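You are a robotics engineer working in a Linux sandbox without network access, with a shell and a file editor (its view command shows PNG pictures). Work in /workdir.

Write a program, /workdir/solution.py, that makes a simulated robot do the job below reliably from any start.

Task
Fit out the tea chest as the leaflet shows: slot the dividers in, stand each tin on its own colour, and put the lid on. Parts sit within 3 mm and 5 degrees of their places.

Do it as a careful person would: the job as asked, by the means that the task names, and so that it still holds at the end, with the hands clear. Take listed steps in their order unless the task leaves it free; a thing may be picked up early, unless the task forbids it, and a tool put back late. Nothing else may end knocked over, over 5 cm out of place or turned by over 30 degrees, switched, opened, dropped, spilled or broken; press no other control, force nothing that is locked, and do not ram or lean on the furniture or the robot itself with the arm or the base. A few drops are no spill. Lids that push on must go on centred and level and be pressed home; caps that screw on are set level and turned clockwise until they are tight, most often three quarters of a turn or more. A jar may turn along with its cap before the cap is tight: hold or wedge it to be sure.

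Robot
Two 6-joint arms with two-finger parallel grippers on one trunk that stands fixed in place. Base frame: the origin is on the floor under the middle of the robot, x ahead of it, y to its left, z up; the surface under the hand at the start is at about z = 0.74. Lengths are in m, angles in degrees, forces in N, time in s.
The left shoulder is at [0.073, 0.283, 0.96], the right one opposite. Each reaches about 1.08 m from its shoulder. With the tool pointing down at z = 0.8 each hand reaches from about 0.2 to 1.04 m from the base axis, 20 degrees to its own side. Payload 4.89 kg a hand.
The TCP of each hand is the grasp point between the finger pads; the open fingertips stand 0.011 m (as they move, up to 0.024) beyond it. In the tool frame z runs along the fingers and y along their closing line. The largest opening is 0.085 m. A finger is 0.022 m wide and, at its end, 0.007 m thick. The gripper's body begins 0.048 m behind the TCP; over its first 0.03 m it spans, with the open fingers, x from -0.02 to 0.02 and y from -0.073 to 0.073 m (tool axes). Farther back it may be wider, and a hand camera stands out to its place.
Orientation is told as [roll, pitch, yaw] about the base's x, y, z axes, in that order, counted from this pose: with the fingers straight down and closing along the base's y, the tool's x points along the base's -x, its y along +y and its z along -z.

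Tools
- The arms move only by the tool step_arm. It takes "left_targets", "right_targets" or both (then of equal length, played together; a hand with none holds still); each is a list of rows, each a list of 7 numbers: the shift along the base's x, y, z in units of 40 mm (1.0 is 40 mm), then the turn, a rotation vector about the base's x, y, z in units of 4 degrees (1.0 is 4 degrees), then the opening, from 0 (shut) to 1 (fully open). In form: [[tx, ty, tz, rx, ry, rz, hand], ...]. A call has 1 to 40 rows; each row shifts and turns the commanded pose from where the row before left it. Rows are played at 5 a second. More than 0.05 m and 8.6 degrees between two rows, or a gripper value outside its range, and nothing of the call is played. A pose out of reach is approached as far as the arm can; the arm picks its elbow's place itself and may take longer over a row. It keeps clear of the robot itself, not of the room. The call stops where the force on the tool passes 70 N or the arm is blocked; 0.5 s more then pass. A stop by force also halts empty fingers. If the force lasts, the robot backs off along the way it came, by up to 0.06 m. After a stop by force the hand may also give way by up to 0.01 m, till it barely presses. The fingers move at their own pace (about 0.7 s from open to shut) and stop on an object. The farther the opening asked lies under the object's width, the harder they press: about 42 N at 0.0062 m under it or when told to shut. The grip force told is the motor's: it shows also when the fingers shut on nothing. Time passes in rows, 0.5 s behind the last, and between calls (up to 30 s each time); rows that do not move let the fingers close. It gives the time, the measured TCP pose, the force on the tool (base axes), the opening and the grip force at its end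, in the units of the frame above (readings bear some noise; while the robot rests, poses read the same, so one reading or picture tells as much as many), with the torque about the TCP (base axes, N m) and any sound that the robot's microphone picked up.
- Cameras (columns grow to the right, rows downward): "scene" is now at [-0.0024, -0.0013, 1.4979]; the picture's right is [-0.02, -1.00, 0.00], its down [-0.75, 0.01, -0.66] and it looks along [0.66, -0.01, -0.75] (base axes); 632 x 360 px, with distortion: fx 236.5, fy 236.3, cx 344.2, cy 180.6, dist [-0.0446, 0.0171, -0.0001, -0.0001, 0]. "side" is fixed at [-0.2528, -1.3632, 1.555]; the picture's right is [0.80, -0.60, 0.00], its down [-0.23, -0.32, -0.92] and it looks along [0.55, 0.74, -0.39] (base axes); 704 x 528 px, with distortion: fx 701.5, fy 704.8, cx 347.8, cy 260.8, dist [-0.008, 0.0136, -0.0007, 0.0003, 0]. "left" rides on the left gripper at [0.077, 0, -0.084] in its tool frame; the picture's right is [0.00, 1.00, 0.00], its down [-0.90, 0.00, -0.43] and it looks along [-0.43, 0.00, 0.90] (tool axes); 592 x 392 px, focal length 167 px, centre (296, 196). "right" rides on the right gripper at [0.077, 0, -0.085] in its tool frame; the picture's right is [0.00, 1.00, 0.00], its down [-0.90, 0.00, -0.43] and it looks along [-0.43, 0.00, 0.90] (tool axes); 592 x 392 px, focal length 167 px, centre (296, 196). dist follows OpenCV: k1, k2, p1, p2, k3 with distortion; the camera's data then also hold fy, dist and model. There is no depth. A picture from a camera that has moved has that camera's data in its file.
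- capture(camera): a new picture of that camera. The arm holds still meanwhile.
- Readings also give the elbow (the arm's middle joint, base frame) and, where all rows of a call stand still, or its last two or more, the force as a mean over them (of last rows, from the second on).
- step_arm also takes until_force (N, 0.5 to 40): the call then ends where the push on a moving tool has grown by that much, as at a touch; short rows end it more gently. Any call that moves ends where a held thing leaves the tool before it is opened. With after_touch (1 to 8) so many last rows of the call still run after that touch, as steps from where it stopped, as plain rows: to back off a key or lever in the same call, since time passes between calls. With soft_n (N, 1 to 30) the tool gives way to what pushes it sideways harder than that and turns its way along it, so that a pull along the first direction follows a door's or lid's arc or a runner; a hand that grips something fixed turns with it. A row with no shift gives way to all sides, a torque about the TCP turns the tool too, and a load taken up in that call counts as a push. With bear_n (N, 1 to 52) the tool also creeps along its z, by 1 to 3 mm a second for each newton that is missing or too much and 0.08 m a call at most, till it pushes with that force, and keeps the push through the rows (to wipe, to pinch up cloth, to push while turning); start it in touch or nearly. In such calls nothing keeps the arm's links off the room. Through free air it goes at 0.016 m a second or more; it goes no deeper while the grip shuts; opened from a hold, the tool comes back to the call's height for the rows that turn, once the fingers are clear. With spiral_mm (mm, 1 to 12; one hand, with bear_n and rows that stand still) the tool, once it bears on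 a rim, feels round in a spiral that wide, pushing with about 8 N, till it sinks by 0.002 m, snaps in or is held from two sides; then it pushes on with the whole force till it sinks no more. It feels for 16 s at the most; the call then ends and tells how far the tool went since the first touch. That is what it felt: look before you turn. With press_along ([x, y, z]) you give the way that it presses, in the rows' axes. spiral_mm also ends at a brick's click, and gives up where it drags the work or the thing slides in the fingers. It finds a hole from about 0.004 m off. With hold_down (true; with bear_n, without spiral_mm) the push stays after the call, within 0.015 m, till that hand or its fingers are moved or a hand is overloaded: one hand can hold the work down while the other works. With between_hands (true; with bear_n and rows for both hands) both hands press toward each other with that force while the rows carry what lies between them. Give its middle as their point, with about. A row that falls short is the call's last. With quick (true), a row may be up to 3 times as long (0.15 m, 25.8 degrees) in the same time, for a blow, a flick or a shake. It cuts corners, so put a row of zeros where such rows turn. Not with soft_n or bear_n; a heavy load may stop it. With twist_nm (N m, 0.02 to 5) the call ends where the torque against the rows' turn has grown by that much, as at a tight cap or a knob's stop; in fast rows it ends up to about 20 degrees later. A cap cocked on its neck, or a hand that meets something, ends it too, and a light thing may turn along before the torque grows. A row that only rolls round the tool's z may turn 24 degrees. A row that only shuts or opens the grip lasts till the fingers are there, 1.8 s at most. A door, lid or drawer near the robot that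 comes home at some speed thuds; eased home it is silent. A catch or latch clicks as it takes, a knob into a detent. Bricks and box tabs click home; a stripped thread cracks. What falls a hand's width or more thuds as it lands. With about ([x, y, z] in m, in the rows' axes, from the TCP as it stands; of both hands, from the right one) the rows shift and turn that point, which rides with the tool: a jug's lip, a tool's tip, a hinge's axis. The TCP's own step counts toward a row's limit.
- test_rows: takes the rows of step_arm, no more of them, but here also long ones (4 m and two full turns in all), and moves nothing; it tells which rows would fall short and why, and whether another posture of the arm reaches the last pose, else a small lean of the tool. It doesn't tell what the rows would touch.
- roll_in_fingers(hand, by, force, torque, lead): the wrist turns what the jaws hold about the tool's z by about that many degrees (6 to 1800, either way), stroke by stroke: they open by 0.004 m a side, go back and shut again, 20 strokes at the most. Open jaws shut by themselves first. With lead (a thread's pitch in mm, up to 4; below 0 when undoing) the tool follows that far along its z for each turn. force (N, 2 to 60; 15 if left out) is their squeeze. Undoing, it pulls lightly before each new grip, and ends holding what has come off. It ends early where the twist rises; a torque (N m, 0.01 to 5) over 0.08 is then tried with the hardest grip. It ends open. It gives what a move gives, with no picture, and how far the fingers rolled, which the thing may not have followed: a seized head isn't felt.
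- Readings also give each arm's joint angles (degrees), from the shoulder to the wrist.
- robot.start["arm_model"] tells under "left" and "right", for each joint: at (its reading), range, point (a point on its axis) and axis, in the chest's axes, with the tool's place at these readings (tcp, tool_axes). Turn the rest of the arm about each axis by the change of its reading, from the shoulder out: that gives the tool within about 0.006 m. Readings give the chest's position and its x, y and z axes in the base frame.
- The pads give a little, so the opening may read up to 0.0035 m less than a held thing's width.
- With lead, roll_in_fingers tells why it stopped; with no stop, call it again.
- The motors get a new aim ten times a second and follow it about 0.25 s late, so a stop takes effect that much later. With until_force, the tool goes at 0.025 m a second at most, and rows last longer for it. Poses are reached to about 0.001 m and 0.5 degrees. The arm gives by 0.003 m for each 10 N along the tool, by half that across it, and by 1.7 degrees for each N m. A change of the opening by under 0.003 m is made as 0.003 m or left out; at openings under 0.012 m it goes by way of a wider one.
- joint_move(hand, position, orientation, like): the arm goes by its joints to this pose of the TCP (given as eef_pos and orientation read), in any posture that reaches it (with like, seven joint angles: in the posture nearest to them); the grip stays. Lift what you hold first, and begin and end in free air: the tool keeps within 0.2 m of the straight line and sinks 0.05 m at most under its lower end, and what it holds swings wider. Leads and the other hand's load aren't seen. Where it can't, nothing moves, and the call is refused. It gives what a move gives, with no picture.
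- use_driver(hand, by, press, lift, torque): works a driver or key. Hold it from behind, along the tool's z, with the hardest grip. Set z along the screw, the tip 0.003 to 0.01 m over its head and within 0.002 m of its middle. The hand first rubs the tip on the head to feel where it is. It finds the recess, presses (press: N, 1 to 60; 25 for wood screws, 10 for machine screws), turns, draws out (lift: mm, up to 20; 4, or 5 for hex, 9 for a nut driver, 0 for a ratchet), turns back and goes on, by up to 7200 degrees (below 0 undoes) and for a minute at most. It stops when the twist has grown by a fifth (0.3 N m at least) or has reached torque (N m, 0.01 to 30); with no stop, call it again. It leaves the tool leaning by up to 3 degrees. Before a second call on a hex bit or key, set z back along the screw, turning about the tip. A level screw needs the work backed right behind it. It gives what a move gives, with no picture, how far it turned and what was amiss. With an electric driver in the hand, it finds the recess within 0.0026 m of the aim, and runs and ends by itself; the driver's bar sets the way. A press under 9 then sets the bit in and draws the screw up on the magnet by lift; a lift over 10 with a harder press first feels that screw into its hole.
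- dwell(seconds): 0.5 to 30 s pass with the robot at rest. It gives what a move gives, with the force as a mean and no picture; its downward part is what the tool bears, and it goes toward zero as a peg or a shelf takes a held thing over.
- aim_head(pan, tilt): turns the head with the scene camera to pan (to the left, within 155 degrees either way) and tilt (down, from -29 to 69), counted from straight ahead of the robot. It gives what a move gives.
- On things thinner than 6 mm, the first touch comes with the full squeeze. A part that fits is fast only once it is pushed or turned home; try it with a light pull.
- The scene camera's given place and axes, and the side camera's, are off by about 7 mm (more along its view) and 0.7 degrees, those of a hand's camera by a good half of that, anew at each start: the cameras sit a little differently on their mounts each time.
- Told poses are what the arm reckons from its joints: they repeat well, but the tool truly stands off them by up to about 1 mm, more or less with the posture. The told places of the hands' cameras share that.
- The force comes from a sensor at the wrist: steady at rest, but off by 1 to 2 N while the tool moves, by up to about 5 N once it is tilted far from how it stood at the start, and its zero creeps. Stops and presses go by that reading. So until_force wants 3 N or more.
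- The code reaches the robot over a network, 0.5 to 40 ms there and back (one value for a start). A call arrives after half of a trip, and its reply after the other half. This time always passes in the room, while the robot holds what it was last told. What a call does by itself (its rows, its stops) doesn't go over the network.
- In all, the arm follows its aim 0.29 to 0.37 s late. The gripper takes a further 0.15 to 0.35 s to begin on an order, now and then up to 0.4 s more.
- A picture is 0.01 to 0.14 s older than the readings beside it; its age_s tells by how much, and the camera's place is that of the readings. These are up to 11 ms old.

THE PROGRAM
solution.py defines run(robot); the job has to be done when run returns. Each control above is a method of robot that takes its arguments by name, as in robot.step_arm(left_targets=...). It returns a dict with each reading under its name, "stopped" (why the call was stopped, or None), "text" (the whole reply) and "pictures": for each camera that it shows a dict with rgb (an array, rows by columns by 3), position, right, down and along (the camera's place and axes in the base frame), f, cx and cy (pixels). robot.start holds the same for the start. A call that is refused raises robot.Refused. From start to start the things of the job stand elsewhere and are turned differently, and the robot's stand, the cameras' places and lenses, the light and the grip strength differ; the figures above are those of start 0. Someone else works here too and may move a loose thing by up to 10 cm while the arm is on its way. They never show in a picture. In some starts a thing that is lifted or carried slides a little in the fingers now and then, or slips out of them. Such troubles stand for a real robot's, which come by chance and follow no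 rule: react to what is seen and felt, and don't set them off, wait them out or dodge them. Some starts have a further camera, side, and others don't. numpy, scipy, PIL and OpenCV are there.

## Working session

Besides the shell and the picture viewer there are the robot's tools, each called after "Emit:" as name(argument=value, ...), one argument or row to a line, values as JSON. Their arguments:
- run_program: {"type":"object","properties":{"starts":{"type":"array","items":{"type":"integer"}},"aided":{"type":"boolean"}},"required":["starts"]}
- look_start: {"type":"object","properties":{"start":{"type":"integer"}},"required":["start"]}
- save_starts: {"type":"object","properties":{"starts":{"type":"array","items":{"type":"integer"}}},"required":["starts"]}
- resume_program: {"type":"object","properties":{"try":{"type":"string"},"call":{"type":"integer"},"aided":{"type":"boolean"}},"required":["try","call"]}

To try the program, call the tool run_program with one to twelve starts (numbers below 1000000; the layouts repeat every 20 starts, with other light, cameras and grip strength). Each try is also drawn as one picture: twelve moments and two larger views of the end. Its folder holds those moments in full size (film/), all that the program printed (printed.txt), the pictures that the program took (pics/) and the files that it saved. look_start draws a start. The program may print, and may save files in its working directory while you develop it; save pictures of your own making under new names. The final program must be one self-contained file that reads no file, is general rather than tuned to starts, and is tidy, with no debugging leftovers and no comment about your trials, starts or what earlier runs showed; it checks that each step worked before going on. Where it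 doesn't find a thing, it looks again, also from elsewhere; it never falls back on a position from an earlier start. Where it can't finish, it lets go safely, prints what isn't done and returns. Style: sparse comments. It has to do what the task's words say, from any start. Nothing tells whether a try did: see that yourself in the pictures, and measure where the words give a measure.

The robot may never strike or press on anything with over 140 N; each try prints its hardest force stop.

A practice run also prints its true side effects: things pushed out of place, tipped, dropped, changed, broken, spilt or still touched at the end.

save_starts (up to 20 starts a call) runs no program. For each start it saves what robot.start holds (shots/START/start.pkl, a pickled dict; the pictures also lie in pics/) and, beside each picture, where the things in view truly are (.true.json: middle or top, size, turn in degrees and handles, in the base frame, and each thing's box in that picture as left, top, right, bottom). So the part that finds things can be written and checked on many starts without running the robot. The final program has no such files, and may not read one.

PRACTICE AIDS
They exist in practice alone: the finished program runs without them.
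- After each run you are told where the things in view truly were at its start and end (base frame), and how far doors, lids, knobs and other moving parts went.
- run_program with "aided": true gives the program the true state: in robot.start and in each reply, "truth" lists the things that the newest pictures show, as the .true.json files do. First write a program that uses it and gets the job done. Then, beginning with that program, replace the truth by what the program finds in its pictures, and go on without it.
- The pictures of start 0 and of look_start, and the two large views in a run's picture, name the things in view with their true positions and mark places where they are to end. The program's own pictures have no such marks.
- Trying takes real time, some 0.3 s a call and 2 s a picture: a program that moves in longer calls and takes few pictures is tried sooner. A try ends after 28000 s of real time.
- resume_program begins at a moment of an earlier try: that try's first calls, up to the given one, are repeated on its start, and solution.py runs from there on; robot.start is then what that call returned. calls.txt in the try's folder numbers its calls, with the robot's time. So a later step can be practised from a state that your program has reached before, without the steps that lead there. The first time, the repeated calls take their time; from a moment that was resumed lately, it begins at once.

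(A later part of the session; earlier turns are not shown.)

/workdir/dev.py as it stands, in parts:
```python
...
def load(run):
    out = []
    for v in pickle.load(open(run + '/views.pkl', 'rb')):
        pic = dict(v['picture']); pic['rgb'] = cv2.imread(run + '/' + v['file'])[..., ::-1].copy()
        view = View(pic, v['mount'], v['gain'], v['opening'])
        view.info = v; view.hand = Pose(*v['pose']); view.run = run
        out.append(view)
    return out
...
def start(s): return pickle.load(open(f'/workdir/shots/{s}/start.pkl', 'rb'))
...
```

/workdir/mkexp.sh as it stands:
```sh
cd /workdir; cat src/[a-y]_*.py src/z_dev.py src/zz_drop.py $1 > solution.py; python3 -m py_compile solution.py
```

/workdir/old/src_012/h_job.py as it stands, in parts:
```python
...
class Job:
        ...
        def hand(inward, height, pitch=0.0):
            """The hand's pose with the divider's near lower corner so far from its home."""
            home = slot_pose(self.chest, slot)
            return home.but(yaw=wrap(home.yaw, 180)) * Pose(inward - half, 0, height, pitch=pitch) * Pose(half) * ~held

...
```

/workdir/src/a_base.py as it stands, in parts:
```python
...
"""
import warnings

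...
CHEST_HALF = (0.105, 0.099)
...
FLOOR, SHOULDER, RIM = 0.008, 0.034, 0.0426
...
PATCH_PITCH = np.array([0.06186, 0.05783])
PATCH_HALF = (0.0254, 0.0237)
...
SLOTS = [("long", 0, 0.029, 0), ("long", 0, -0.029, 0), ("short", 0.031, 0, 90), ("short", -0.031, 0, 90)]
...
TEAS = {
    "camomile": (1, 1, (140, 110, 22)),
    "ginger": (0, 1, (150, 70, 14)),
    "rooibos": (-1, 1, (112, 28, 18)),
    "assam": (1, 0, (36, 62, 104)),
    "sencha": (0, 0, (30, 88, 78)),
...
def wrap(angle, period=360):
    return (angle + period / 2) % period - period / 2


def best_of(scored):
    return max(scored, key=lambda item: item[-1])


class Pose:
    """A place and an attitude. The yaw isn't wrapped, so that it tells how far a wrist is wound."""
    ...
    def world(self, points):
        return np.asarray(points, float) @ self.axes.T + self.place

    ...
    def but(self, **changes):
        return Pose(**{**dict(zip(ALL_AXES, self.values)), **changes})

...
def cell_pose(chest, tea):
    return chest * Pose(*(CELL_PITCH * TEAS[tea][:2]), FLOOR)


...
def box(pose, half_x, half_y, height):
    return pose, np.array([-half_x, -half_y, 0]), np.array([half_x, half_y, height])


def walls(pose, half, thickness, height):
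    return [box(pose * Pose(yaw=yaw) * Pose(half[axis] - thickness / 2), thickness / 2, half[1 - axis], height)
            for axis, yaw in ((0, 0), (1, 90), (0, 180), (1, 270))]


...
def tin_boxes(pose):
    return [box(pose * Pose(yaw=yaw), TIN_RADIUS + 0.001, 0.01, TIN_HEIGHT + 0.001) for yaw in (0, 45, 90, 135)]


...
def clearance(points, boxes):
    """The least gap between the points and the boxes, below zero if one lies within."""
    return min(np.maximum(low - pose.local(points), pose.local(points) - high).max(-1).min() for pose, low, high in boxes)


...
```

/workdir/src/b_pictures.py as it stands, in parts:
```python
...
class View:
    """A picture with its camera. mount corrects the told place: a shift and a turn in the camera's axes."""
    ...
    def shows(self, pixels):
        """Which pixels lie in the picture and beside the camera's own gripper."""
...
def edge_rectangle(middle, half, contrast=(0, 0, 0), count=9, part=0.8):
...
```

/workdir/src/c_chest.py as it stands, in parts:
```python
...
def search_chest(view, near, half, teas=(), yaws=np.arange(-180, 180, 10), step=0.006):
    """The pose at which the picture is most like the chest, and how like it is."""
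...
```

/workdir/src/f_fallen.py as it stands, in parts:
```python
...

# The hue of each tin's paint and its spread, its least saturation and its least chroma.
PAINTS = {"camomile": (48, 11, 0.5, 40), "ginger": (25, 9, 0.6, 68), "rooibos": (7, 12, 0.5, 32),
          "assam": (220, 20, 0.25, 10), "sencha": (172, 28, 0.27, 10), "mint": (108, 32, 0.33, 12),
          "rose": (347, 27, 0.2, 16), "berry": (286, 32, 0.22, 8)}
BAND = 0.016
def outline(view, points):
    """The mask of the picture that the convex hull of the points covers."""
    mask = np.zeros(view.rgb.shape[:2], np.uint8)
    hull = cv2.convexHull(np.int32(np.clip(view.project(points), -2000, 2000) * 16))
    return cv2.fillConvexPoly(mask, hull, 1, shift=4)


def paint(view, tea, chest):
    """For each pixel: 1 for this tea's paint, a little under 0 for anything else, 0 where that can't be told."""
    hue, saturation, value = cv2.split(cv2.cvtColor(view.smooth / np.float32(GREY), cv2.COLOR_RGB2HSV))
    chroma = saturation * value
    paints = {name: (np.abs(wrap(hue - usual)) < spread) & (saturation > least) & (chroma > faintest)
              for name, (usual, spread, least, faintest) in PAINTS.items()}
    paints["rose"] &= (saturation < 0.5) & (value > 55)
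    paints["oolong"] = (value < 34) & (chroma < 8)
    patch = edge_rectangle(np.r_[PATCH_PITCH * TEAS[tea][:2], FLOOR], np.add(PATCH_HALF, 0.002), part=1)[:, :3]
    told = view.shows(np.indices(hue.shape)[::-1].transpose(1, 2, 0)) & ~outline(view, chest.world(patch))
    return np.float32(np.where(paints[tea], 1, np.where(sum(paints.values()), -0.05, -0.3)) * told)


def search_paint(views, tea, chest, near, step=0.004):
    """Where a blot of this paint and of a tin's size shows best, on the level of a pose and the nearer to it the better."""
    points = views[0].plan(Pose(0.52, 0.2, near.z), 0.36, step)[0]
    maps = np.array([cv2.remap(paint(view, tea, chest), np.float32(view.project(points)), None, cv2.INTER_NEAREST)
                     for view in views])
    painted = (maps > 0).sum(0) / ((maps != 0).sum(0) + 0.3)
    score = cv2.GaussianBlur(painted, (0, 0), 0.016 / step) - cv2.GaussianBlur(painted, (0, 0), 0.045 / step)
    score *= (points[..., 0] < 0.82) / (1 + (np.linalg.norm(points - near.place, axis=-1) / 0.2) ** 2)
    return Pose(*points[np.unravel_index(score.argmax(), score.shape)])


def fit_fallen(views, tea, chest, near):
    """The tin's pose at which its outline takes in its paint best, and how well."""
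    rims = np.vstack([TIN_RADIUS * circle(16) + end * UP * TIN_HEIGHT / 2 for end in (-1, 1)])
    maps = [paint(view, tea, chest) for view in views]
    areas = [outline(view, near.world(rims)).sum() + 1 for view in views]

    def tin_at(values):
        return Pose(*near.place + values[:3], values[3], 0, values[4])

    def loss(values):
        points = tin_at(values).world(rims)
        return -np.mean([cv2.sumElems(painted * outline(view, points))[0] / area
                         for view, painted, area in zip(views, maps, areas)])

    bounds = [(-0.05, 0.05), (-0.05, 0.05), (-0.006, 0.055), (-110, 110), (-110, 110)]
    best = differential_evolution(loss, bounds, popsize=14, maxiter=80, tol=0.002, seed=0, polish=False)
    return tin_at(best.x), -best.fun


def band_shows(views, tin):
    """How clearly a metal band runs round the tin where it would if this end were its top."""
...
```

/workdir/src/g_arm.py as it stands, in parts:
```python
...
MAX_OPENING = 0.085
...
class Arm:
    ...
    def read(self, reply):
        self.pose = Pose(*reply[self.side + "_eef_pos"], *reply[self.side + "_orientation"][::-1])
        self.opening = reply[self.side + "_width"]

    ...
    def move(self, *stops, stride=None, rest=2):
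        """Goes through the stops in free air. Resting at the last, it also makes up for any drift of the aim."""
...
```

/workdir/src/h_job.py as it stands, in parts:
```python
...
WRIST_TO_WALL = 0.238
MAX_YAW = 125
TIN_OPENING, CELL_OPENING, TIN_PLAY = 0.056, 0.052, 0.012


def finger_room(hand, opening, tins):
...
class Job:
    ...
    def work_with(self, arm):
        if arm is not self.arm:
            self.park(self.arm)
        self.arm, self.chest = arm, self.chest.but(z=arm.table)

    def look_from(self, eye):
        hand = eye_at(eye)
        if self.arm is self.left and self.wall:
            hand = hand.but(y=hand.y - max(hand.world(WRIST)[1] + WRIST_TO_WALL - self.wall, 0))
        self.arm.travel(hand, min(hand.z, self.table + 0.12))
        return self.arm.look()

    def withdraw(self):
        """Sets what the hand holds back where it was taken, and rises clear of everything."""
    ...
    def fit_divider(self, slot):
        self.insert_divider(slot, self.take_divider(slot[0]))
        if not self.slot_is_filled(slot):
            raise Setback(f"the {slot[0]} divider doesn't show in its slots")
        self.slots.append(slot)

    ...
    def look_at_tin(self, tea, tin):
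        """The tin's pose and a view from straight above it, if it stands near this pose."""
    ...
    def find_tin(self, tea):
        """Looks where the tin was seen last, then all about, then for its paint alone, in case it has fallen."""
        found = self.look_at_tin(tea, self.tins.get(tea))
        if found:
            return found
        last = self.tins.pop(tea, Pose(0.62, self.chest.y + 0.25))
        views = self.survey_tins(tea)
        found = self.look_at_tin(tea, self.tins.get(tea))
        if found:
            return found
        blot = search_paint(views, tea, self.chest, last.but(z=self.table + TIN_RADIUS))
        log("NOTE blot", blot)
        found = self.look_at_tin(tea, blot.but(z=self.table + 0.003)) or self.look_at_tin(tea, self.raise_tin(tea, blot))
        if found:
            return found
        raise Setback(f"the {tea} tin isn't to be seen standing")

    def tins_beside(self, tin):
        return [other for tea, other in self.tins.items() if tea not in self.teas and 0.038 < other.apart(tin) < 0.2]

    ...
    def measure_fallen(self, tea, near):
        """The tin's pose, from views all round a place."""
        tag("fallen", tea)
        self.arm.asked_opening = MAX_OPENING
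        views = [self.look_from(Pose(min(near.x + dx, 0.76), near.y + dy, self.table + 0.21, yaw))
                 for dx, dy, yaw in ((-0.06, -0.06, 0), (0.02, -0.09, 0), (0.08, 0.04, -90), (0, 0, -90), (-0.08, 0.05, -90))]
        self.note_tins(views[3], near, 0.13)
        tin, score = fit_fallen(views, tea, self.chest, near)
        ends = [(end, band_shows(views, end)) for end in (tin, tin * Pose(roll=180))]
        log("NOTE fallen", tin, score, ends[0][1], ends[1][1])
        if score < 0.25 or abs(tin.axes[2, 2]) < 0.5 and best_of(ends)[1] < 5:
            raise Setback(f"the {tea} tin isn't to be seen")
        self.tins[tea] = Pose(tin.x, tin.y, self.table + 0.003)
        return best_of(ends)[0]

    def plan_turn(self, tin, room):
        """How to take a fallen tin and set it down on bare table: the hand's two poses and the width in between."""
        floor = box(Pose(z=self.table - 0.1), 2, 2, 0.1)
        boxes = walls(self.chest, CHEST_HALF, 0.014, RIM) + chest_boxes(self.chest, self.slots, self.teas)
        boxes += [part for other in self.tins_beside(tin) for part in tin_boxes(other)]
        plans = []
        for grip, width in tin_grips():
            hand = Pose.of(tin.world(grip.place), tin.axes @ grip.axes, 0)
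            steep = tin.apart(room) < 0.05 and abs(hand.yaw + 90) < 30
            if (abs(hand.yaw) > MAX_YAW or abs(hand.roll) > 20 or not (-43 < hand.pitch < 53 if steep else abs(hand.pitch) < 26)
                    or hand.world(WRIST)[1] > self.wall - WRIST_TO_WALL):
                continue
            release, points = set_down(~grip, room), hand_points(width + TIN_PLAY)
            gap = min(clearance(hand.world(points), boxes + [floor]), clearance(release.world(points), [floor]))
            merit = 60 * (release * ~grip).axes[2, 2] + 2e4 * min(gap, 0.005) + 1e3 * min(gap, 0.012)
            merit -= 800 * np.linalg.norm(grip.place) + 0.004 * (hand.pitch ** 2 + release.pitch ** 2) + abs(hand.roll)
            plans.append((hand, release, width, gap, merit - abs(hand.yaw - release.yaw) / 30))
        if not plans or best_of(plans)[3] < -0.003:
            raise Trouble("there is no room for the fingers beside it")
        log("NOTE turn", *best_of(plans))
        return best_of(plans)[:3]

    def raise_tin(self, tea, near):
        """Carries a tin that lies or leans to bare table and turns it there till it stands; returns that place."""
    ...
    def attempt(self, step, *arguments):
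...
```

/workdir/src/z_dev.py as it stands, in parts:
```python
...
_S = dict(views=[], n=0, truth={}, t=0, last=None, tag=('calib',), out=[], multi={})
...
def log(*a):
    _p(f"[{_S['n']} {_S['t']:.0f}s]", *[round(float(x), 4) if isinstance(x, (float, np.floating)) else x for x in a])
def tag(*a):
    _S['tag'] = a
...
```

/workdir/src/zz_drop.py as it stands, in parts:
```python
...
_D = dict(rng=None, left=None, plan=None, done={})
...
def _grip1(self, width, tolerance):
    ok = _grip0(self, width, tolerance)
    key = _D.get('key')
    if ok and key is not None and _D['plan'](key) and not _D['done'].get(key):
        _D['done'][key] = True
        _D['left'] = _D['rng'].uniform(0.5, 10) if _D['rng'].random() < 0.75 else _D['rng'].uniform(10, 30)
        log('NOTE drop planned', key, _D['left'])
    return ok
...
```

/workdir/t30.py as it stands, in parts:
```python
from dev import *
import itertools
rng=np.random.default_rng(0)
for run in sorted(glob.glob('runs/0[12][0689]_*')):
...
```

```bash
cd /workdir; python3 - <<'E'
p='src/f_fallen.py'; s=open(p).read()
s=s.replace('''# The hue of each tin's paint and its spread, its least saturation and its least chroma.
PAINTS = {"camomile": (48, 11, 0.5, 40), "ginger": (25, 9, 0.6, 68), "rooibos": (7, 12, 0.5, 32),
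          "assam": (220, 20, 0.25, 10), "sencha": (172, 28, 0.27, 10), "mint": (108, 32, 0.33, 12),
          "rose": (347, 27, 0.2, 16), "berry": (286, 32, 0.22, 8)}''','''# The hue of each tin's paint and its spread, its least saturation, and its least chroma before the chest's wood.
PAINTS = {"camomile": (48, 11, 0.5, 44), "ginger": (25, 9, 0.6, 68), "rooibos": (7, 12, 0.5, 32),
          "assam": (220, 20, 0.25, 14), "sencha": (172, 28, 0.27, 14), "mint": (108, 32, 0.33, 18),
          "rose": (347, 27, 0.2, 22), "berry": (286, 32, 0.22, 12)}''')
s=s.replace('''    chroma = saturation * value
    paints = {name: (np.abs(wrap(hue - usual)) < spread) & (saturation > least) & (chroma > faintest)
''','''    chroma = saturation * value
    before_wood = outline(view, corners(box(chest, *CHEST_HALF, RIM)))
    paints = {name: (np.abs(wrap(hue - usual)) < spread) & (saturation > least) & (chroma > faintest / (2 - before_wood))
''')
s=s.replace('''    patch = edge_rectangle(np.r_[PATCH_PITCH * TEAS[tea][:2], FLOOR], np.add(PATCH_HALF, 0.002), part=1)[:, :3]
    told = view.shows(np.indices(hue.shape)[::-1].transpose(1, 2, 0)) & ~outline(view, chest.world(patch))
''','''    patch = corners(box(cell_pose(chest, tea), *np.add(PATCH_HALF, 0.002), 0))
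    told = view.shows(np.indices(hue.shape)[::-1].transpose(1, 2, 0)) & ~outline(view, patch)
''')
s=s.replace('Pose(0.52, 0.2, near.z), 0.36','Pose(0.55, 0.2, near.z), 0.36').replace('score *= (points[..., 0] < 0.82) / (1 + (np.linalg.norm(points - near.place, axis=-1) / 0.2) ** 2)\n    return Pose(*points[np.unravel_index(score.argmax(), score.shape)])',
 'score /= 1 + (np.linalg.norm(points - near.place, axis=-1) / 0.2) ** 2\n    return Pose(*points[np.unravel_index(score.argmax(), score.shape)]) if score.max() > 0.02 else None')
open(p,'w').write(s)
p='src/a_base.py'; s=open(p).read()
s=s.replace('''def walls(pose''','''def corners(solid):
    pose, low, high = solid
    return pose.world(list(itertools.product(*zip(low, high))))


def walls(pose''',1).replace('import warnings','import itertools\nimport warnings')
open(p,'w').write(s)
p='src/h_job.py'; s=open(p).read()
s=s.replace('''        found = self.look_at_tin(tea, blot.but(z=self.table + 0.003)) or self.look_at_tin(tea, self.raise_tin(tea, blot))
        if found:''','''        if blot:
            found = self.look_at_tin(tea, blot.but(z=self.table)) or self.look_at_tin(tea, self.raise_tin(tea, blot))
        if found:''')
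s=s.replace("if score < 0.25 or abs(tin.axes[2, 2]) < 0.5 and best_of(ends)[1] < 5:","if best_of(ends)[1] < 5 and (score < 0.3 or abs(tin.axes[2, 2]) < 0.5):")
s=s.replace('''        boxes += [part for other in self.tins_beside(tin) for part in tin_boxes(other)]
''','''        boxes += [part for other in self.tins_beside(tin) for part in tin_boxes(other)]
        boxes += [floor, box(Pose(max(tin.x + 0.045, LEAFLET_X) + 0.5), 0.5, 2, 2)]
''').replace("clearance(hand.world(points), boxes + [floor])","clearance(hand.world(points), boxes)")
s=s.replace("MAX_YAW = 125\n","MAX_YAW = 125\n# The leaflet leans on the back wall, from about here on.\nLEAFLET_X = 0.85\n")
open(p,'w').write(s)
E
cat > t31.py <<'E'
from dev import *
import itertools
for run in sorted(glob.glob('runs/019_*')+glob.glob('runs/02[01]_*')):
    vs=load(run); seen=set()
    for k,g in itertools.groupby(vs,lambda v:v.info['tag']):
        g=list(g)
        if k[0]!='fallen': continue
        for i in range(0,len(g)-4,5):
            h=g[i:i+5]; T={t['name']:t for v in vs if v.info['n']<=h[-1].info['n'] for t in v.info['truth'] or []}
            t=T[k[1]+' tin']; c=T['tea chest']; c=Pose(*c['centre'][:2],.74,c['yaw'])
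            near=Pose(h[3].eye[0],h[0].eye[1]+.06,.762)
            if h[3].eye[0]>.755: near=near.but(x=h[4].eye[0]+.08)
            key=(k[1],round(near.x,1),round(near.y,1))
            if key in seen: continue
            seen.add(key)
            tin,s=fit_fallen(h,k[1],c,near); b=band_shows(h,tin),band_shows(h,tin*Pose(roll=180))
            if b[1]>b[0]: tin=tin*Pose(roll=180)
            print(run[5:],k[1],((tin.place-t['centre'])*1000).round(),'tilt %.0f/%d'%(np.degrees(np.arccos(tin.axes[2,2])),t['tilt']),round(s,2),np.round(b,1))
E
time python3 t31.py
```

```text
019_start0 sencha [ 0. -1. -1.] tilt 90/90 0.77 [ 0.9 43.7]
019_start0 sencha [ 1. -1.  0.] tilt 90/90 0.82 [49.5  1.8]
020_start1 camomile [-0.  2. -1.] tilt 89/90 0.49 [ 3.  40.9]
020_start1 rooibos [ 0.  2. -2.] tilt 116/116 1.06 [ 1.7 40.1]
020_start1 rooibos [ 1.  1. -3.] tilt 89/90 0.81 [20.   0.5]
020_start1 rooibos [ 0.  1. -2.] tilt 89/90 0.73 [ 0.6 28.9]
020_start1 rooibos [ 0.  2. -3.] tilt 89/90 0.64 [ 0.6 26.1]
020_start1 oolong [223.   0.  52.] tilt 26/90 -0.13 [0.2 0.2]
020_start1 oolong [255.  24.  52.] tilt 53/90 0.32 [0.6 0.2]
020_start2 camomile [3. 0. 1.] tilt 9/0 0.91 [0.1 0. ]
020_start4 oolong [ -69. -424.   10.] tilt 84/90 0.62 [4.  2.6]
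021_start3 rose [ 1. -1.  0.] tilt 91/90 0.55 [8.6 0.9]
021_start3 rose [ 1. -1. -2.] tilt 89/90 0.44 [1.2 7.4]
021_start5 oolong [ 1. -1. -5.] tilt 70/71 0.74 [13.3  1.3]
021_start5 oolong [ 1. -0. -6.] tilt 90/90 0.4 [13.2  1.1]
021_start5 sencha [ 2. -2. -1.] tilt 91/90 1.04 [36.6  1.3]
021_start5 sencha [ 1. -1. -1.] tilt 90/90 1.0 [ 1.1 36.1]
021_start6 rooibos [ 1.  0. -2.] tilt 89/90 0.91 [ 1.6 48.6]
021_start7 ginger [ 1. -0. -1.] tilt 89/90 0.37 [ 2.3 44.4]
real	2m0.361s
user	1m56.915s
sys	0m1.961s
```

```bash
cd /workdir; python3 - <<'E'
p='src/f_fallen.py'; s=open(p).read()
s=s.replace("(-0.006, 0.055)","(0, 0.055)")
open(p,'w').write(s)
p='src/h_job.py'; s=open(p).read()
s=s.replace("if best_of(ends)[1] < 5 and (score < 0.3 or abs(tin.axes[2, 2]) < 0.5):","if score < 0.25 and best_of(ends)[1] < 5:")
open(p,'w').write(s)
p='src/zz_drop.py'; s=open(p).read()
s=s.replace("_D['rng'].uniform(0.5, 10) if _D['rng'].random() < 0.75 else _D['rng'].uniform(10, 30)","_D['rng'].uniform(*_D.get('early',(3, 10))) if _D['rng'].random() < 0.8 else _D['rng'].uniform(10, 22)")
open(p,'w').write(s)
E
cat > exp_div.py <<'E'
SEED = 1
_D['plan'] = lambda key: True
def _exp(self):
    self.chest = search_chest(View(self.robot.start["pictures"]["scene"]), Pose(0.62, 0, self.table), 0.3)[0]
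    self.left.move(self.left.aim.but(y=min(self.left.aim.y, 0.3)), rest=0)
    self.work_with(self.right)
    self.attempt(self.calibrate)
    def divs(): return [t for t in _S['last'] if 'divider' in t['name']]
    for slot in SLOTS:
        for k in range(5):
            _D['key'] = ('fit_divider', slot, k)
            try: self.fit_divider(slot); break
            except Slip:
                self.withdraw(); self.arm.asked_opening = MAX_OPENING
                tag('x'); self.look_from(Pose(.56,self.chest.y-.15,self.table+.3))
                off=[t for t in divs() if (t['tilt']>2 or abs(t['centre'][2]-.76)>.002) and not(t['tilt']<2 and abs(t['centre'][2]-.764)<.002)]
                log('NOTE outcome',slot[0],[(t['name'][:5],t['centre'],t['yaw'],t['tilt'],t['foot_top_z']) for t in off])
                if off:
                    x,y,_=off[0]['centre']; tag('dropped',slot[0])
                    for dx,dy,yaw in ((-.06,-.08,0),(-.06,0,0),(-.06,.08,0),(0,.07,-90),(0,-.07,90)):
                        self.look_from(Pose(x+dx,y+dy,self.table+.22,yaw))
                    return
            except Setback as e: log('SETBACK', e); self.withdraw()
        else:
            _D['key']=None; self.attempt(lambda: self.fit_divider(slot))
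Job.run = _exp
E
sh mkexp.sh exp_div.py
```

```text
(no output)
```

Emit:
run_program(
  starts=[0,1,2,3,4,5,6,7],
  aided=true,
)

```text
start 0: the program ran to its end; ended at 129 s after 76 calls; force stops 0; side effects: none; picture: runs/022_start0/film.png
truly, at the start (base frame, m): tea chest middle [0.613, -0.015, 0.761], turned -172.0 degrees; long divider middle [0.672, -0.173, 0.76], turned 0.0 degrees; short divider middle [0.673, -0.229, 0.76], turned 0.0 degrees; long divider middle [0.673, -0.201, 0.76], turned 0.0 degrees; short divider middle [0.673, -0.257, 0.76], turned 0.0 degrees; rooibos tin middle [0.675, 0.246, 0.772], turned -106.0 degrees; ginger tin middle [0.587, 0.337, 0.772], turned -108.0 degrees; camomile tin middle [0.751, 0.278, 0.772], turned -57.0 degrees; mint tin middle [0.606, 0.182, 0.772], turned -74.0 degrees; sencha tin middle [0.761, 0.201, 0.772], turned -108.0 degrees; assam tin middle [0.664, 0.346, 0.772], turned -57.0 degrees; berry tin middle [0.508, 0.182, 0.768], turned -42.0 degrees; rose tin middle [0.742, 0.356, 0.772], turned -74.0 degrees; oolong tin middle [0.575, 0.258, 0.772], turned -16.0 degrees; glazed lid middle [0.674, -0.378, 0.776], turned -90.0 degrees; cream tray middle [0.674, 0.269, 0.747], turned -83.0 degrees
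truly, at the end (base frame, m): tea chest middle [0.613, -0.015, 0.761], turned -172.0 degrees; long divider middle [0.672, -0.172, 0.76], turned 0.0 degrees; short divider middle [0.673, -0.228, 0.76], turned 0.0 degrees; long divider middle [0.671, -0.2, 0.766], turned -1.0 degrees; short divider middle [0.673, -0.256, 0.76], turned 0.0 degrees; rooibos tin middle [0.675, 0.246, 0.772], turned -106.0 degrees; ginger tin middle [0.587, 0.337, 0.772], turned -108.0 degrees; camomile tin middle [0.751, 0.278, 0.772], turned -57.0 degrees; mint tin middle [0.606, 0.182, 0.772], turned -74.0 degrees; sencha tin middle [0.761, 0.201, 0.772], turned -108.0 degrees; assam tin middle [0.664, 0.346, 0.772], turned -57.0 degrees; berry tin middle [0.508, 0.182, 0.768], turned -42.0 degrees; rose tin middle [0.742, 0.356, 0.772], turned -74.0 degrees; oolong tin middle [0.575, 0.258, 0.772], turned -16.0 degrees; glazed lid middle [0.674, -0.377, 0.776], turned -90.0 degrees; black tray middle [0.673, -0.317, 0.747], turned -90.0 degrees
END calls 76 cpu 23

start 1: the program ran to its end; ended at 90 s after 51 calls; force stops 0; side effects: none; picture: runs/022_start1/film.png
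truly, at the start (base frame, m): tea chest middle [0.65, 0.083, 0.761], turned -90.0 degrees; long divider middle [0.693, -0.101, 0.76], turned -11.0 degrees; short divider middle [0.683, -0.156, 0.76], turned -11.0 degrees; long divider middle [0.688, -0.128, 0.76], turned -11.0 degrees; short divider middle [0.678, -0.183, 0.76], turned -11.0 degrees; rooibos tin middle [0.627, 0.276, 0.772], turned -104.0 degrees; ginger tin middle [0.565, 0.439, 0.772], turned -121.0 degrees; camomile tin middle [0.712, 0.346, 0.772], turned -70.0 degrees; mint tin middle [0.549, 0.284, 0.772], turned -87.0 degrees; sencha tin middle [0.705, 0.269, 0.772], turned -121.0 degrees; assam tin middle [0.642, 0.432, 0.772], turned -70.0 degrees; berry tin middle [0.557, 0.362, 0.772], turned -104.0 degrees; rose tin middle [0.72, 0.424, 0.772], turned -87.0 degrees; oolong tin middle [0.635, 0.354, 0.772], turned -121.0 degrees; glazed lid middle [0.655, -0.302, 0.776], turned -101.0 degrees; cream tray middle [0.635, 0.354, 0.747], turned -96.0 degrees
truly, at the end (base frame, m): tea chest middle [0.65, 0.083, 0.761], turned -90.0 degrees; long divider middle [0.693, -0.099, 0.76], turned -11.0 degrees; short divider middle [0.683, -0.156, 0.76], turned -11.0 degrees; long divider middle [0.69, -0.116, 0.76], turned -11.0 degrees; short divider middle [0.678, -0.183, 0.76], turned -11.0 degrees; rooibos tin middle [0.627, 0.276, 0.772], turned -104.0 degrees; ginger tin middle [0.565, 0.439, 0.772], turned -121.0 degrees; camomile tin middle [0.712, 0.346, 0.772], turned -70.0 degrees; mint tin middle [0.549, 0.284, 0.772], turned -87.0 degrees; sencha tin middle [0.705, 0.269, 0.772], turned -121.0 degrees; assam tin middle [0.642, 0.432, 0.772], turned -70.0 degrees; berry tin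 middle [0.557, 0.362, 0.772], turned -104.0 degrees; rose tin middle [0.72, 0.424, 0.772], turned -87.0 degrees; oolong tin middle [0.635, 0.354, 0.772], turned -121.0 degrees; glazed lid middle [0.655, -0.302, 0.776], turned -101.0 degrees; black tray middle [0.666, -0.243, 0.747], turned -101.0 degrees
END calls 51 cpu 16

start 2: the program ran to its end; ended at 71 s after 40 calls; force stops 0; side effects: none; picture: runs/022_start2/film.png
truly, at the start (base frame, m): tea chest middle [0.643, 0.003, 0.761], turned 172.0 degrees; long divider middle [0.679, -0.172, 0.76], turned -4.0 degrees; short divider middle [0.675, -0.228, 0.76], turned -4.0 degrees; long divider middle [0.677, -0.2, 0.76], turned -4.0 degrees; short divider middle [0.673, -0.256, 0.76], turned -4.0 degrees; rooibos tin middle [0.696, 0.206, 0.772], turned -106.0 degrees; ginger tin middle [0.641, 0.372, 0.772], turned -123.0 degrees; camomile tin middle [0.784, 0.272, 0.772], turned -72.0 degrees; mint tin middle [0.619, 0.217, 0.772], turned -89.0 degrees; sencha tin middle [0.794, 0.186, 0.772], turned -88.0 degrees; assam tin middle [0.718, 0.36, 0.772], turned -72.0 degrees; berry tin middle [0.55, 0.264, 0.768], turned 169.0 degrees; rose tin middle [0.796, 0.349, 0.772], turned -89.0 degrees; oolong tin middle [0.682, 0.281, 0.772], turned 157.0 degrees; glazed lid middle [0.665, -0.377, 0.776], turned -94.0 degrees; black tray middle [0.669, -0.317, 0.747], turned -94.0 degrees
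truly, at the end (base frame, m): tea chest middle [0.643, 0.003, 0.761], turned 172.0 degrees; long divider middle [0.663, -0.125, 0.742], turned -3.0 degrees; short divider middle [0.675, -0.228, 0.76], turned -4.0 degrees; long divider middle [0.677, -0.2, 0.76], turned -4.0 degrees; short divider middle [0.673, -0.256, 0.76], turned -4.0 degrees; rooibos tin middle [0.696, 0.206, 0.772], turned -106.0 degrees; ginger tin middle [0.641, 0.372, 0.772], turned -123.0 degrees; camomile tin middle [0.784, 0.272, 0.772], turned -72.0 degrees; mint tin middle [0.619, 0.217, 0.772], turned -89.0 degrees; sencha tin middle [0.794, 0.186, 0.772], turned -88.0 degrees; assam tin middle [0.718, 0.36, 0.772], turned -72.0 degrees; berry tin middle [0.55, 0.264, 0.768], turned 169.0 degrees; rose tin middle [0.796, 0.349, 0.772], turned -89.0 degrees; oolong tin middle [0.682, 0.281, 0.772], turned 157.0 degrees; glazed lid middle [0.665, -0.377, 0.776], turned -94.0 degrees; black tray middle [0.669, -0.317, 0.747], turned -94.0 degrees
END calls 40 cpu 11

start 3: the program ran to its end; ended at 69 s after 37 calls; force stops 0; side effects: none; picture: runs/022_start3/film.png
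truly, at the start (base frame, m): tea chest middle [0.633, -0.01, 0.761], turned -91.0 degrees; long divider middle [0.624, -0.173, 0.76], turned -5.0 degrees; short divider middle [0.619, -0.229, 0.76], turned -5.0 degrees; long divider middle [0.621, -0.201, 0.76], turned -5.0 degrees; short divider middle [0.616, -0.257, 0.76], turned -5.0 degrees; rooibos tin middle [0.659, 0.177, 0.772], turned -96.0 degrees; ginger tin middle [0.576, 0.331, 0.772], turned -113.0 degrees; camomile tin middle [0.735, 0.257, 0.772], turned -62.0 degrees; mint tin middle [0.565, 0.24, 0.772], turned 108.0 degrees; sencha tin middle [0.727, 0.164, 0.772], turned 17.0 degrees; assam tin middle [0.654, 0.333, 0.772], turned -62.0 degrees; berry tin middle [0.509, 0.143, 0.768], turned 55.0 degrees; rose tin middle [0.732, 0.335, 0.772], turned -79.0 degrees; oolong tin middle [0.657, 0.255, 0.772], turned -113.0 degrees; glazed lid middle [0.606, -0.377, 0.776], turned -95.0 degrees; black tray middle [0.611, -0.318, 0.747], turned -95.0 degrees
truly, at the end (base frame, m): tea chest middle [0.633, -0.01, 0.761], turned -91.0 degrees; long divider middle [0.624, -0.173, 0.76], turned -5.0 degrees; short divider middle [0.619, -0.229, 0.76], turned -5.0 degrees; long divider middle [0.563, -0.04, 0.777], turned 72.0 degrees; short divider middle [0.616, -0.257, 0.76], turned -5.0 degrees; rooibos tin middle [0.659, 0.177, 0.772], turned -96.0 degrees; ginger tin middle [0.576, 0.331, 0.772], turned -113.0 degrees; camomile tin middle [0.735, 0.257, 0.772], turned -62.0 degrees; mint tin middle [0.565, 0.24, 0.772], turned 108.0 degrees; sencha tin middle [0.727, 0.164, 0.772], turned 17.0 degrees; assam tin middle [0.654, 0.333, 0.772], turned -62.0 degrees; berry tin middle [0.509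, 0.143, 0.768], turned 55.0 degrees; rose tin middle [0.732, 0.335, 0.772], turned -79.0 degrees; oolong tin middle [0.657, 0.255, 0.772], turned -113.0 degrees; glazed lid middle [0.606, -0.377, 0.776], turned -95.0 degrees; black tray middle [0.611, -0.318, 0.747], turned -95.0 degrees
END calls 37 cpu 11

start 4: the program ran to its end; ended at 114 s after 63 calls; force stops 0; side effects: none; picture: runs/022_start4/film.png
truly, at the start (base frame, m): tea chest middle [0.541, -0.001, 0.761], turned 87.0 degrees; long divider middle [0.538, -0.176, 0.76], turned 8.0 degrees; short divider middle [0.546, -0.231, 0.76], turned 8.0 degrees; long divider middle [0.542, -0.204, 0.76], turned 8.0 degrees; short divider middle [0.549, -0.259, 0.76], turned 8.0 degrees; rooibos tin middle [0.662, 0.176, 0.772], turned -116.0 degrees; ginger tin middle [0.597, 0.347, 0.772], turned -118.0 degrees; camomile tin middle [0.766, 0.267, 0.772], turned -94.0 degrees; mint tin middle [0.59, 0.192, 0.772], turned -84.0 degrees; sencha tin middle [0.746, 0.184, 0.772], turned -118.0 degrees; assam tin middle [0.675, 0.344, 0.772], turned -67.0 degrees; berry tin middle [0.508, 0.253, 0.768], turned 1.0 degrees; rose tin middle [0.753, 0.34, 0.772], turned -84.0 degrees; oolong tin middle [0.671, 0.266, 0.772], turned -118.0 degrees; glazed lid middle [0.566, -0.379, 0.776], turned -82.0 degrees; cream tray middle [0.671, 0.266, 0.747], turned -93.0 degrees
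truly, at the end (base frame, m): tea chest middle [0.541, -0.001, 0.761], turned 87.0 degrees; long divider middle [0.538, -0.176, 0.76], turned 8.0 degrees; short divider middle [0.545, -0.231, 0.76], turned 8.0 degrees; long divider middle [0.57, -0.109, 0.784], turned 47.0 degrees; short divider middle [0.549, -0.259, 0.76], turned 8.0 degrees; rooibos tin middle [0.662, 0.176, 0.772], turned -116.0 degrees; ginger tin middle [0.597, 0.347, 0.772], turned -118.0 degrees; camomile tin middle [0.766, 0.267, 0.772], turned -94.0 degrees; mint tin middle [0.59, 0.192, 0.772], turned -84.0 degrees; sencha tin middle [0.746, 0.184, 0.772], turned -118.0 degrees; assam tin middle [0.675, 0.344, 0.772], turned -67.0 degrees; berry tin middle [0.508, 0.253, 0.768], turned 1.0 degrees; rose tin middle [0.753, 0.34, 0.772], turned -84.0 degrees; oolong tin middle [0.671, 0.266, 0.772], turned -118.0 degrees; glazed lid middle [0.566, -0.379, 0.776], turned -82.0 degrees; black tray middle [0.558, -0.319, 0.747], turned -82.0 degrees
END calls 63 cpu 20

start 5: the program ran to its end; ended at 71 s after 37 calls; force stops 0; side effects: none; picture: runs/022_start5/film.png
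truly, at the start (base frame, m): tea chest middle [0.621, 0.028, 0.761], turned -77.0 degrees; long divider middle [0.69, -0.177, 0.76], turned -6.0 degrees; short divider middle [0.685, -0.233, 0.76], turned -6.0 degrees; long divider middle [0.688, -0.205, 0.76], turned -6.0 degrees; short divider middle [0.682, -0.261, 0.76], turned -6.0 degrees; rooibos tin middle [0.509, 0.238, 0.768], turned -103.0 degrees; ginger tin middle [0.579, 0.387, 0.772], turned -115.0 degrees; camomile tin middle [0.735, 0.309, 0.772], turned -64.0 degrees; mint tin middle [0.623, 0.23, 0.772], turned -119.0 degrees; sencha tin middle [0.734, 0.231, 0.772], turned -115.0 degrees; assam tin middle [0.657, 0.387, 0.772], turned -64.0 degrees; berry tin middle [0.579, 0.309, 0.772], turned -98.0 degrees; rose tin middle [0.735, 0.387, 0.772], turned -81.0 degrees; oolong tin middle [0.657, 0.309, 0.772], turned -115.0 degrees; glazed lid middle [0.67, -0.381, 0.776], turned -96.0 degrees; black tray middle [0.676, -0.321, 0.747], turned -96.0 degrees
truly, at the end (base frame, m): tea chest middle [0.621, 0.028, 0.761], turned -77.0 degrees; long divider middle [0.69, -0.177, 0.76], turned -6.0 degrees; short divider middle [0.685, -0.233, 0.76], turned -6.0 degrees; long divider middle [0.704, -0.009, 0.78], turned -50.0 degrees; short divider middle [0.682, -0.261, 0.76], turned -6.0 degrees; rooibos tin middle [0.509, 0.238, 0.768], turned -103.0 degrees; ginger tin middle [0.579, 0.387, 0.772], turned -115.0 degrees; camomile tin middle [0.735, 0.309, 0.772], turned -64.0 degrees; mint tin middle [0.623, 0.23, 0.772], turned -119.0 degrees; sencha tin middle [0.734, 0.231, 0.772], turned -115.0 degrees; assam tin middle [0.657, 0.387, 0.772], turned -64.0 degrees; berry tin middle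 [0.579, 0.309, 0.772], turned -98.0 degrees; rose tin middle [0.735, 0.387, 0.772], turned -81.0 degrees; oolong tin middle [0.657, 0.309, 0.772], turned -115.0 degrees; glazed lid middle [0.67, -0.381, 0.776], turned -96.0 degrees; leaflet middle [0.933, 0.008, 0.873], turned -92.0 degrees
END calls 37 cpu 12

start 6: the program ran to its end; ended at 82 s after 47 calls; force stops 0; side effects: none; picture: runs/022_start6/film.png
truly, at the start (base frame, m): tea chest middle [0.636, -0.001, 0.761], turned -84.0 degrees; long divider middle [0.661, -0.172, 0.76], turned 2.0 degrees; short divider middle [0.662, -0.228, 0.76], turned 2.0 degrees; long divider middle [0.662, -0.2, 0.76], turned 2.0 degrees; short divider middle [0.663, -0.256, 0.76], turned 2.0 degrees; rooibos tin middle [0.618, 0.224, 0.772], turned -91.0 degrees; ginger tin middle [0.52, 0.368, 0.772], turned -108.0 degrees; camomile tin middle [0.685, 0.311, 0.772], turned -57.0 degrees; mint tin middle [0.54, 0.214, 0.772], turned -74.0 degrees; sencha tin middle [0.688, 0.211, 0.772], turned -42.0 degrees; assam tin middle [0.598, 0.378, 0.772], turned -57.0 degrees; berry tin middle [0.53, 0.291, 0.772], turned -91.0 degrees; rose tin middle [0.675, 0.388, 0.772], turned -74.0 degrees; oolong tin middle [0.608, 0.301, 0.772], turned -108.0 degrees; glazed lid middle [0.667, -0.377, 0.776], turned -88.0 degrees; cream tray middle [0.608, 0.301, 0.747], turned -83.0 degrees
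truly, at the end (base frame, m): tea chest middle [0.591, 0.022, 0.761], turned -84.0 degrees; long divider middle [0.661, -0.173, 0.76], turned 2.0 degrees; short divider middle [0.662, -0.228, 0.76], turned 2.0 degrees; long divider middle [0.659, -0.201, 0.756], turned 3.0 degrees; short divider middle [0.663, -0.256, 0.76], turned 2.0 degrees; rooibos tin middle [0.618, 0.224, 0.772], turned -91.0 degrees; ginger tin middle [0.52, 0.368, 0.772], turned -108.0 degrees; camomile tin middle [0.685, 0.311, 0.772], turned -57.0 degrees; mint tin middle [0.54, 0.214, 0.772], turned -74.0 degrees; sencha tin middle [0.688, 0.211, 0.772], turned -42.0 degrees; assam tin middle [0.598, 0.378, 0.772], turned -57.0 degrees; berry tin middle [0.53, 0.291, 0.772], turned -91.0 degrees; rose tin middle [0.675, 0.388, 0.772], turned -74.0 degrees; oolong tin middle [0.608, 0.301, 0.772], turned -108.0 degrees; glazed lid middle [0.667, -0.377, 0.776], turned -88.0 degrees; black tray middle [0.665, -0.317, 0.747], turned -88.0 degrees
END calls 47 cpu 15

start 7: the program ran to its end; ended at 91 s after 50 calls; force stops 0; side effects: none; picture: runs/022_start7/film.png
truly, at the start (base frame, m): tea chest middle [0.685, 0.091, 0.761], turned -89.0 degrees; long divider middle [0.715, -0.072, 0.76], turned -2.0 degrees; short divider middle [0.714, -0.128, 0.76], turned -2.0 degrees; long divider middle [0.714, -0.1, 0.76], turned -2.0 degrees; short divider middle [0.713, -0.156, 0.76], turned -2.0 degrees; rooibos tin middle [0.732, 0.281, 0.772], turned -94.0 degrees; ginger tin middle [0.643, 0.43, 0.772], turned -111.0 degrees; camomile tin middle [0.804, 0.364, 0.772], turned -60.0 degrees; mint tin middle [0.655, 0.275, 0.772], turned -77.0 degrees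; sencha tin middle [0.81, 0.287, 0.772], turned -111.0 degrees; assam tin middle [0.721, 0.436, 0.772], turned -60.0 degrees; berry tin middle [0.649, 0.353, 0.772], turned -94.0 degrees; rose tin middle [0.799, 0.442, 0.772], turned -77.0 degrees; oolong tin middle [0.727, 0.358, 0.772], turned -111.0 degrees; glazed lid middle [0.709, -0.277, 0.776], turned -92.0 degrees; cream tray middle [0.727, 0.358, 0.747], turned -86.0 degrees
truly, at the end (base frame, m): tea chest middle [0.593, 0.085, 0.761], turned -97.0 degrees; long divider middle [0.715, -0.073, 0.76], turned -2.0 degrees; short divider middle [0.714, -0.128, 0.76], turned -2.0 degrees; long divider middle [0.71, -0.002, 0.765], turned 60.0 degrees; short divider middle [0.713, -0.156, 0.76], turned -2.0 degrees; rooibos tin middle [0.732, 0.281, 0.772], turned -94.0 degrees; ginger tin middle [0.643, 0.43, 0.772], turned -111.0 degrees; camomile tin middle [0.804, 0.364, 0.772], turned -60.0 degrees; mint tin middle [0.655, 0.275, 0.772], turned -77.0 degrees; sencha tin middle [0.81, 0.287, 0.772], turned -111.0 degrees; assam tin middle [0.721, 0.436, 0.772], turned -60.0 degrees; berry tin middle [0.649, 0.353, 0.772], turned -94.0 degrees; rose tin middle [0.799, 0.442, 0.772], turned -77.0 degrees; oolong tin middle [0.727, 0.358, 0.772], turned -111.0 degrees; glazed lid middle [0.709, -0.277, 0.776], turned -92.0 degrees; black tray middle [0.711, -0.217, 0.747], turned -92.0 degrees
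END calls 50 cpu 15
```

```bash
cd /workdir; for r in runs/022_*; do echo == $r; grep -E 'drop planned|outcome|SETBACK|Error' $r/log.txt | sed -E 's/.*drop planned.* ([0-9]+\.[0-9])[0-9]*$/t=\1/; s/.*NOTE outcome//' | tr '\n' ' '; echo; done
```

```text
== runs/022_start0
t=7.4  long [] t=5.9  long [] t=3.5  long [] t=7.3  long [('long ', [0.671, -0.2, 0.766], -1.0, 7, [0.744, 0.788])] 
== runs/022_start1
t=7.1  long [] t=8.7  long [('long ', [0.693, -0.099, 0.76], -11.0, 8, [0.744, 0.776]), ('long ', [0.69, -0.116, 0.76], -11.0, 70, [0.752, 0.767])] 
== runs/022_start2
t=9.7  long [('long ', [0.663, -0.125, 0.742], -3.0, 90, [0.74, 0.744])] 
== runs/022_start3
t=18.8  long [('long ', [0.563, -0.04, 0.777], 72.0, 68, [0.748, 0.807])] 
== runs/022_start4
t=8.3  long [] t=5.3  long [] t=13.6  long [('long ', [0.57, -0.109, 0.784], 47.0, 87, [0.775, 0.793])] 
== runs/022_start5
t=20.3  long [('long ', [0.704, -0.009, 0.78], -50.0, 73, [0.748, 0.813])] 
== runs/022_start6
[12 24s] SETBACK the views of the chest don't agree t=20.4  long [('long ', [0.659, -0.201, 0.756], 3.0, 90, [0.754, 0.758])] 
== runs/022_start7
[12 25s] SETBACK the views of the chest don't agree t=14.9  long [('long ', [0.715, -0.073, 0.76], -2.0, 4, [0.744, 0.776]), ('long ', [0.71, -0.002, 0.765], 60.0, 75, [0.74, 0.79])] 
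```

```bash
cd /workdir && ls && wc -l src/* && cat mk.sh mkfinal.sh mkexp.sh
```

```text
__pycache__
crop.py
dev.py
dig.py
drops.py
exp_div.py
exp_survey.py
exp_topple.py
fallen.py
mk.sh
mkexp.sh
mkfinal.sh
mont.py
note.py
old
ov.py
pics
runs
shots
show_truth.py
solution.py
src
start0
t1.py
t10.py
t11.py
t12.py
t13.py
t14.py
t15.py
t16.py
t17.py
t18.py
t19.py
t2.py
t20.py
t21.py
t22.py
t23.py
t24.py
t25.py
t26.py
t27.py
t28.py
t29.py
t3.py
t30.py
t31.py
t4.py
t5.py
t6.py
t7.py
t8.py
t9.py
t_div.py
t_tin.py
v
  166 src/a_base.py
  169 src/b_pictures.py
   88 src/c_chest.py
  112 src/d_wood.py
   82 src/e_tins.py
  108 src/f_fallen.py
  133 src/g_arm.py
  706 src/h_job.py
   82 src/z_dev.py
   42 src/zz_drop.py
 1688 total
cd /workdir; cat src/[a-y]_*.py src/z_dev.py > solution.py; python3 -m py_compile solution.py
cd /workdir; cat src/[a-y]_*.py | grep -vE '^\s*(log|tag)\(' > solution.py; python3 -m py_compile solution.py
cd /workdir; cat src/[a-y]_*.py src/z_dev.py src/zz_drop.py $1 > solution.py; python3 -m py_compile solution.py
```

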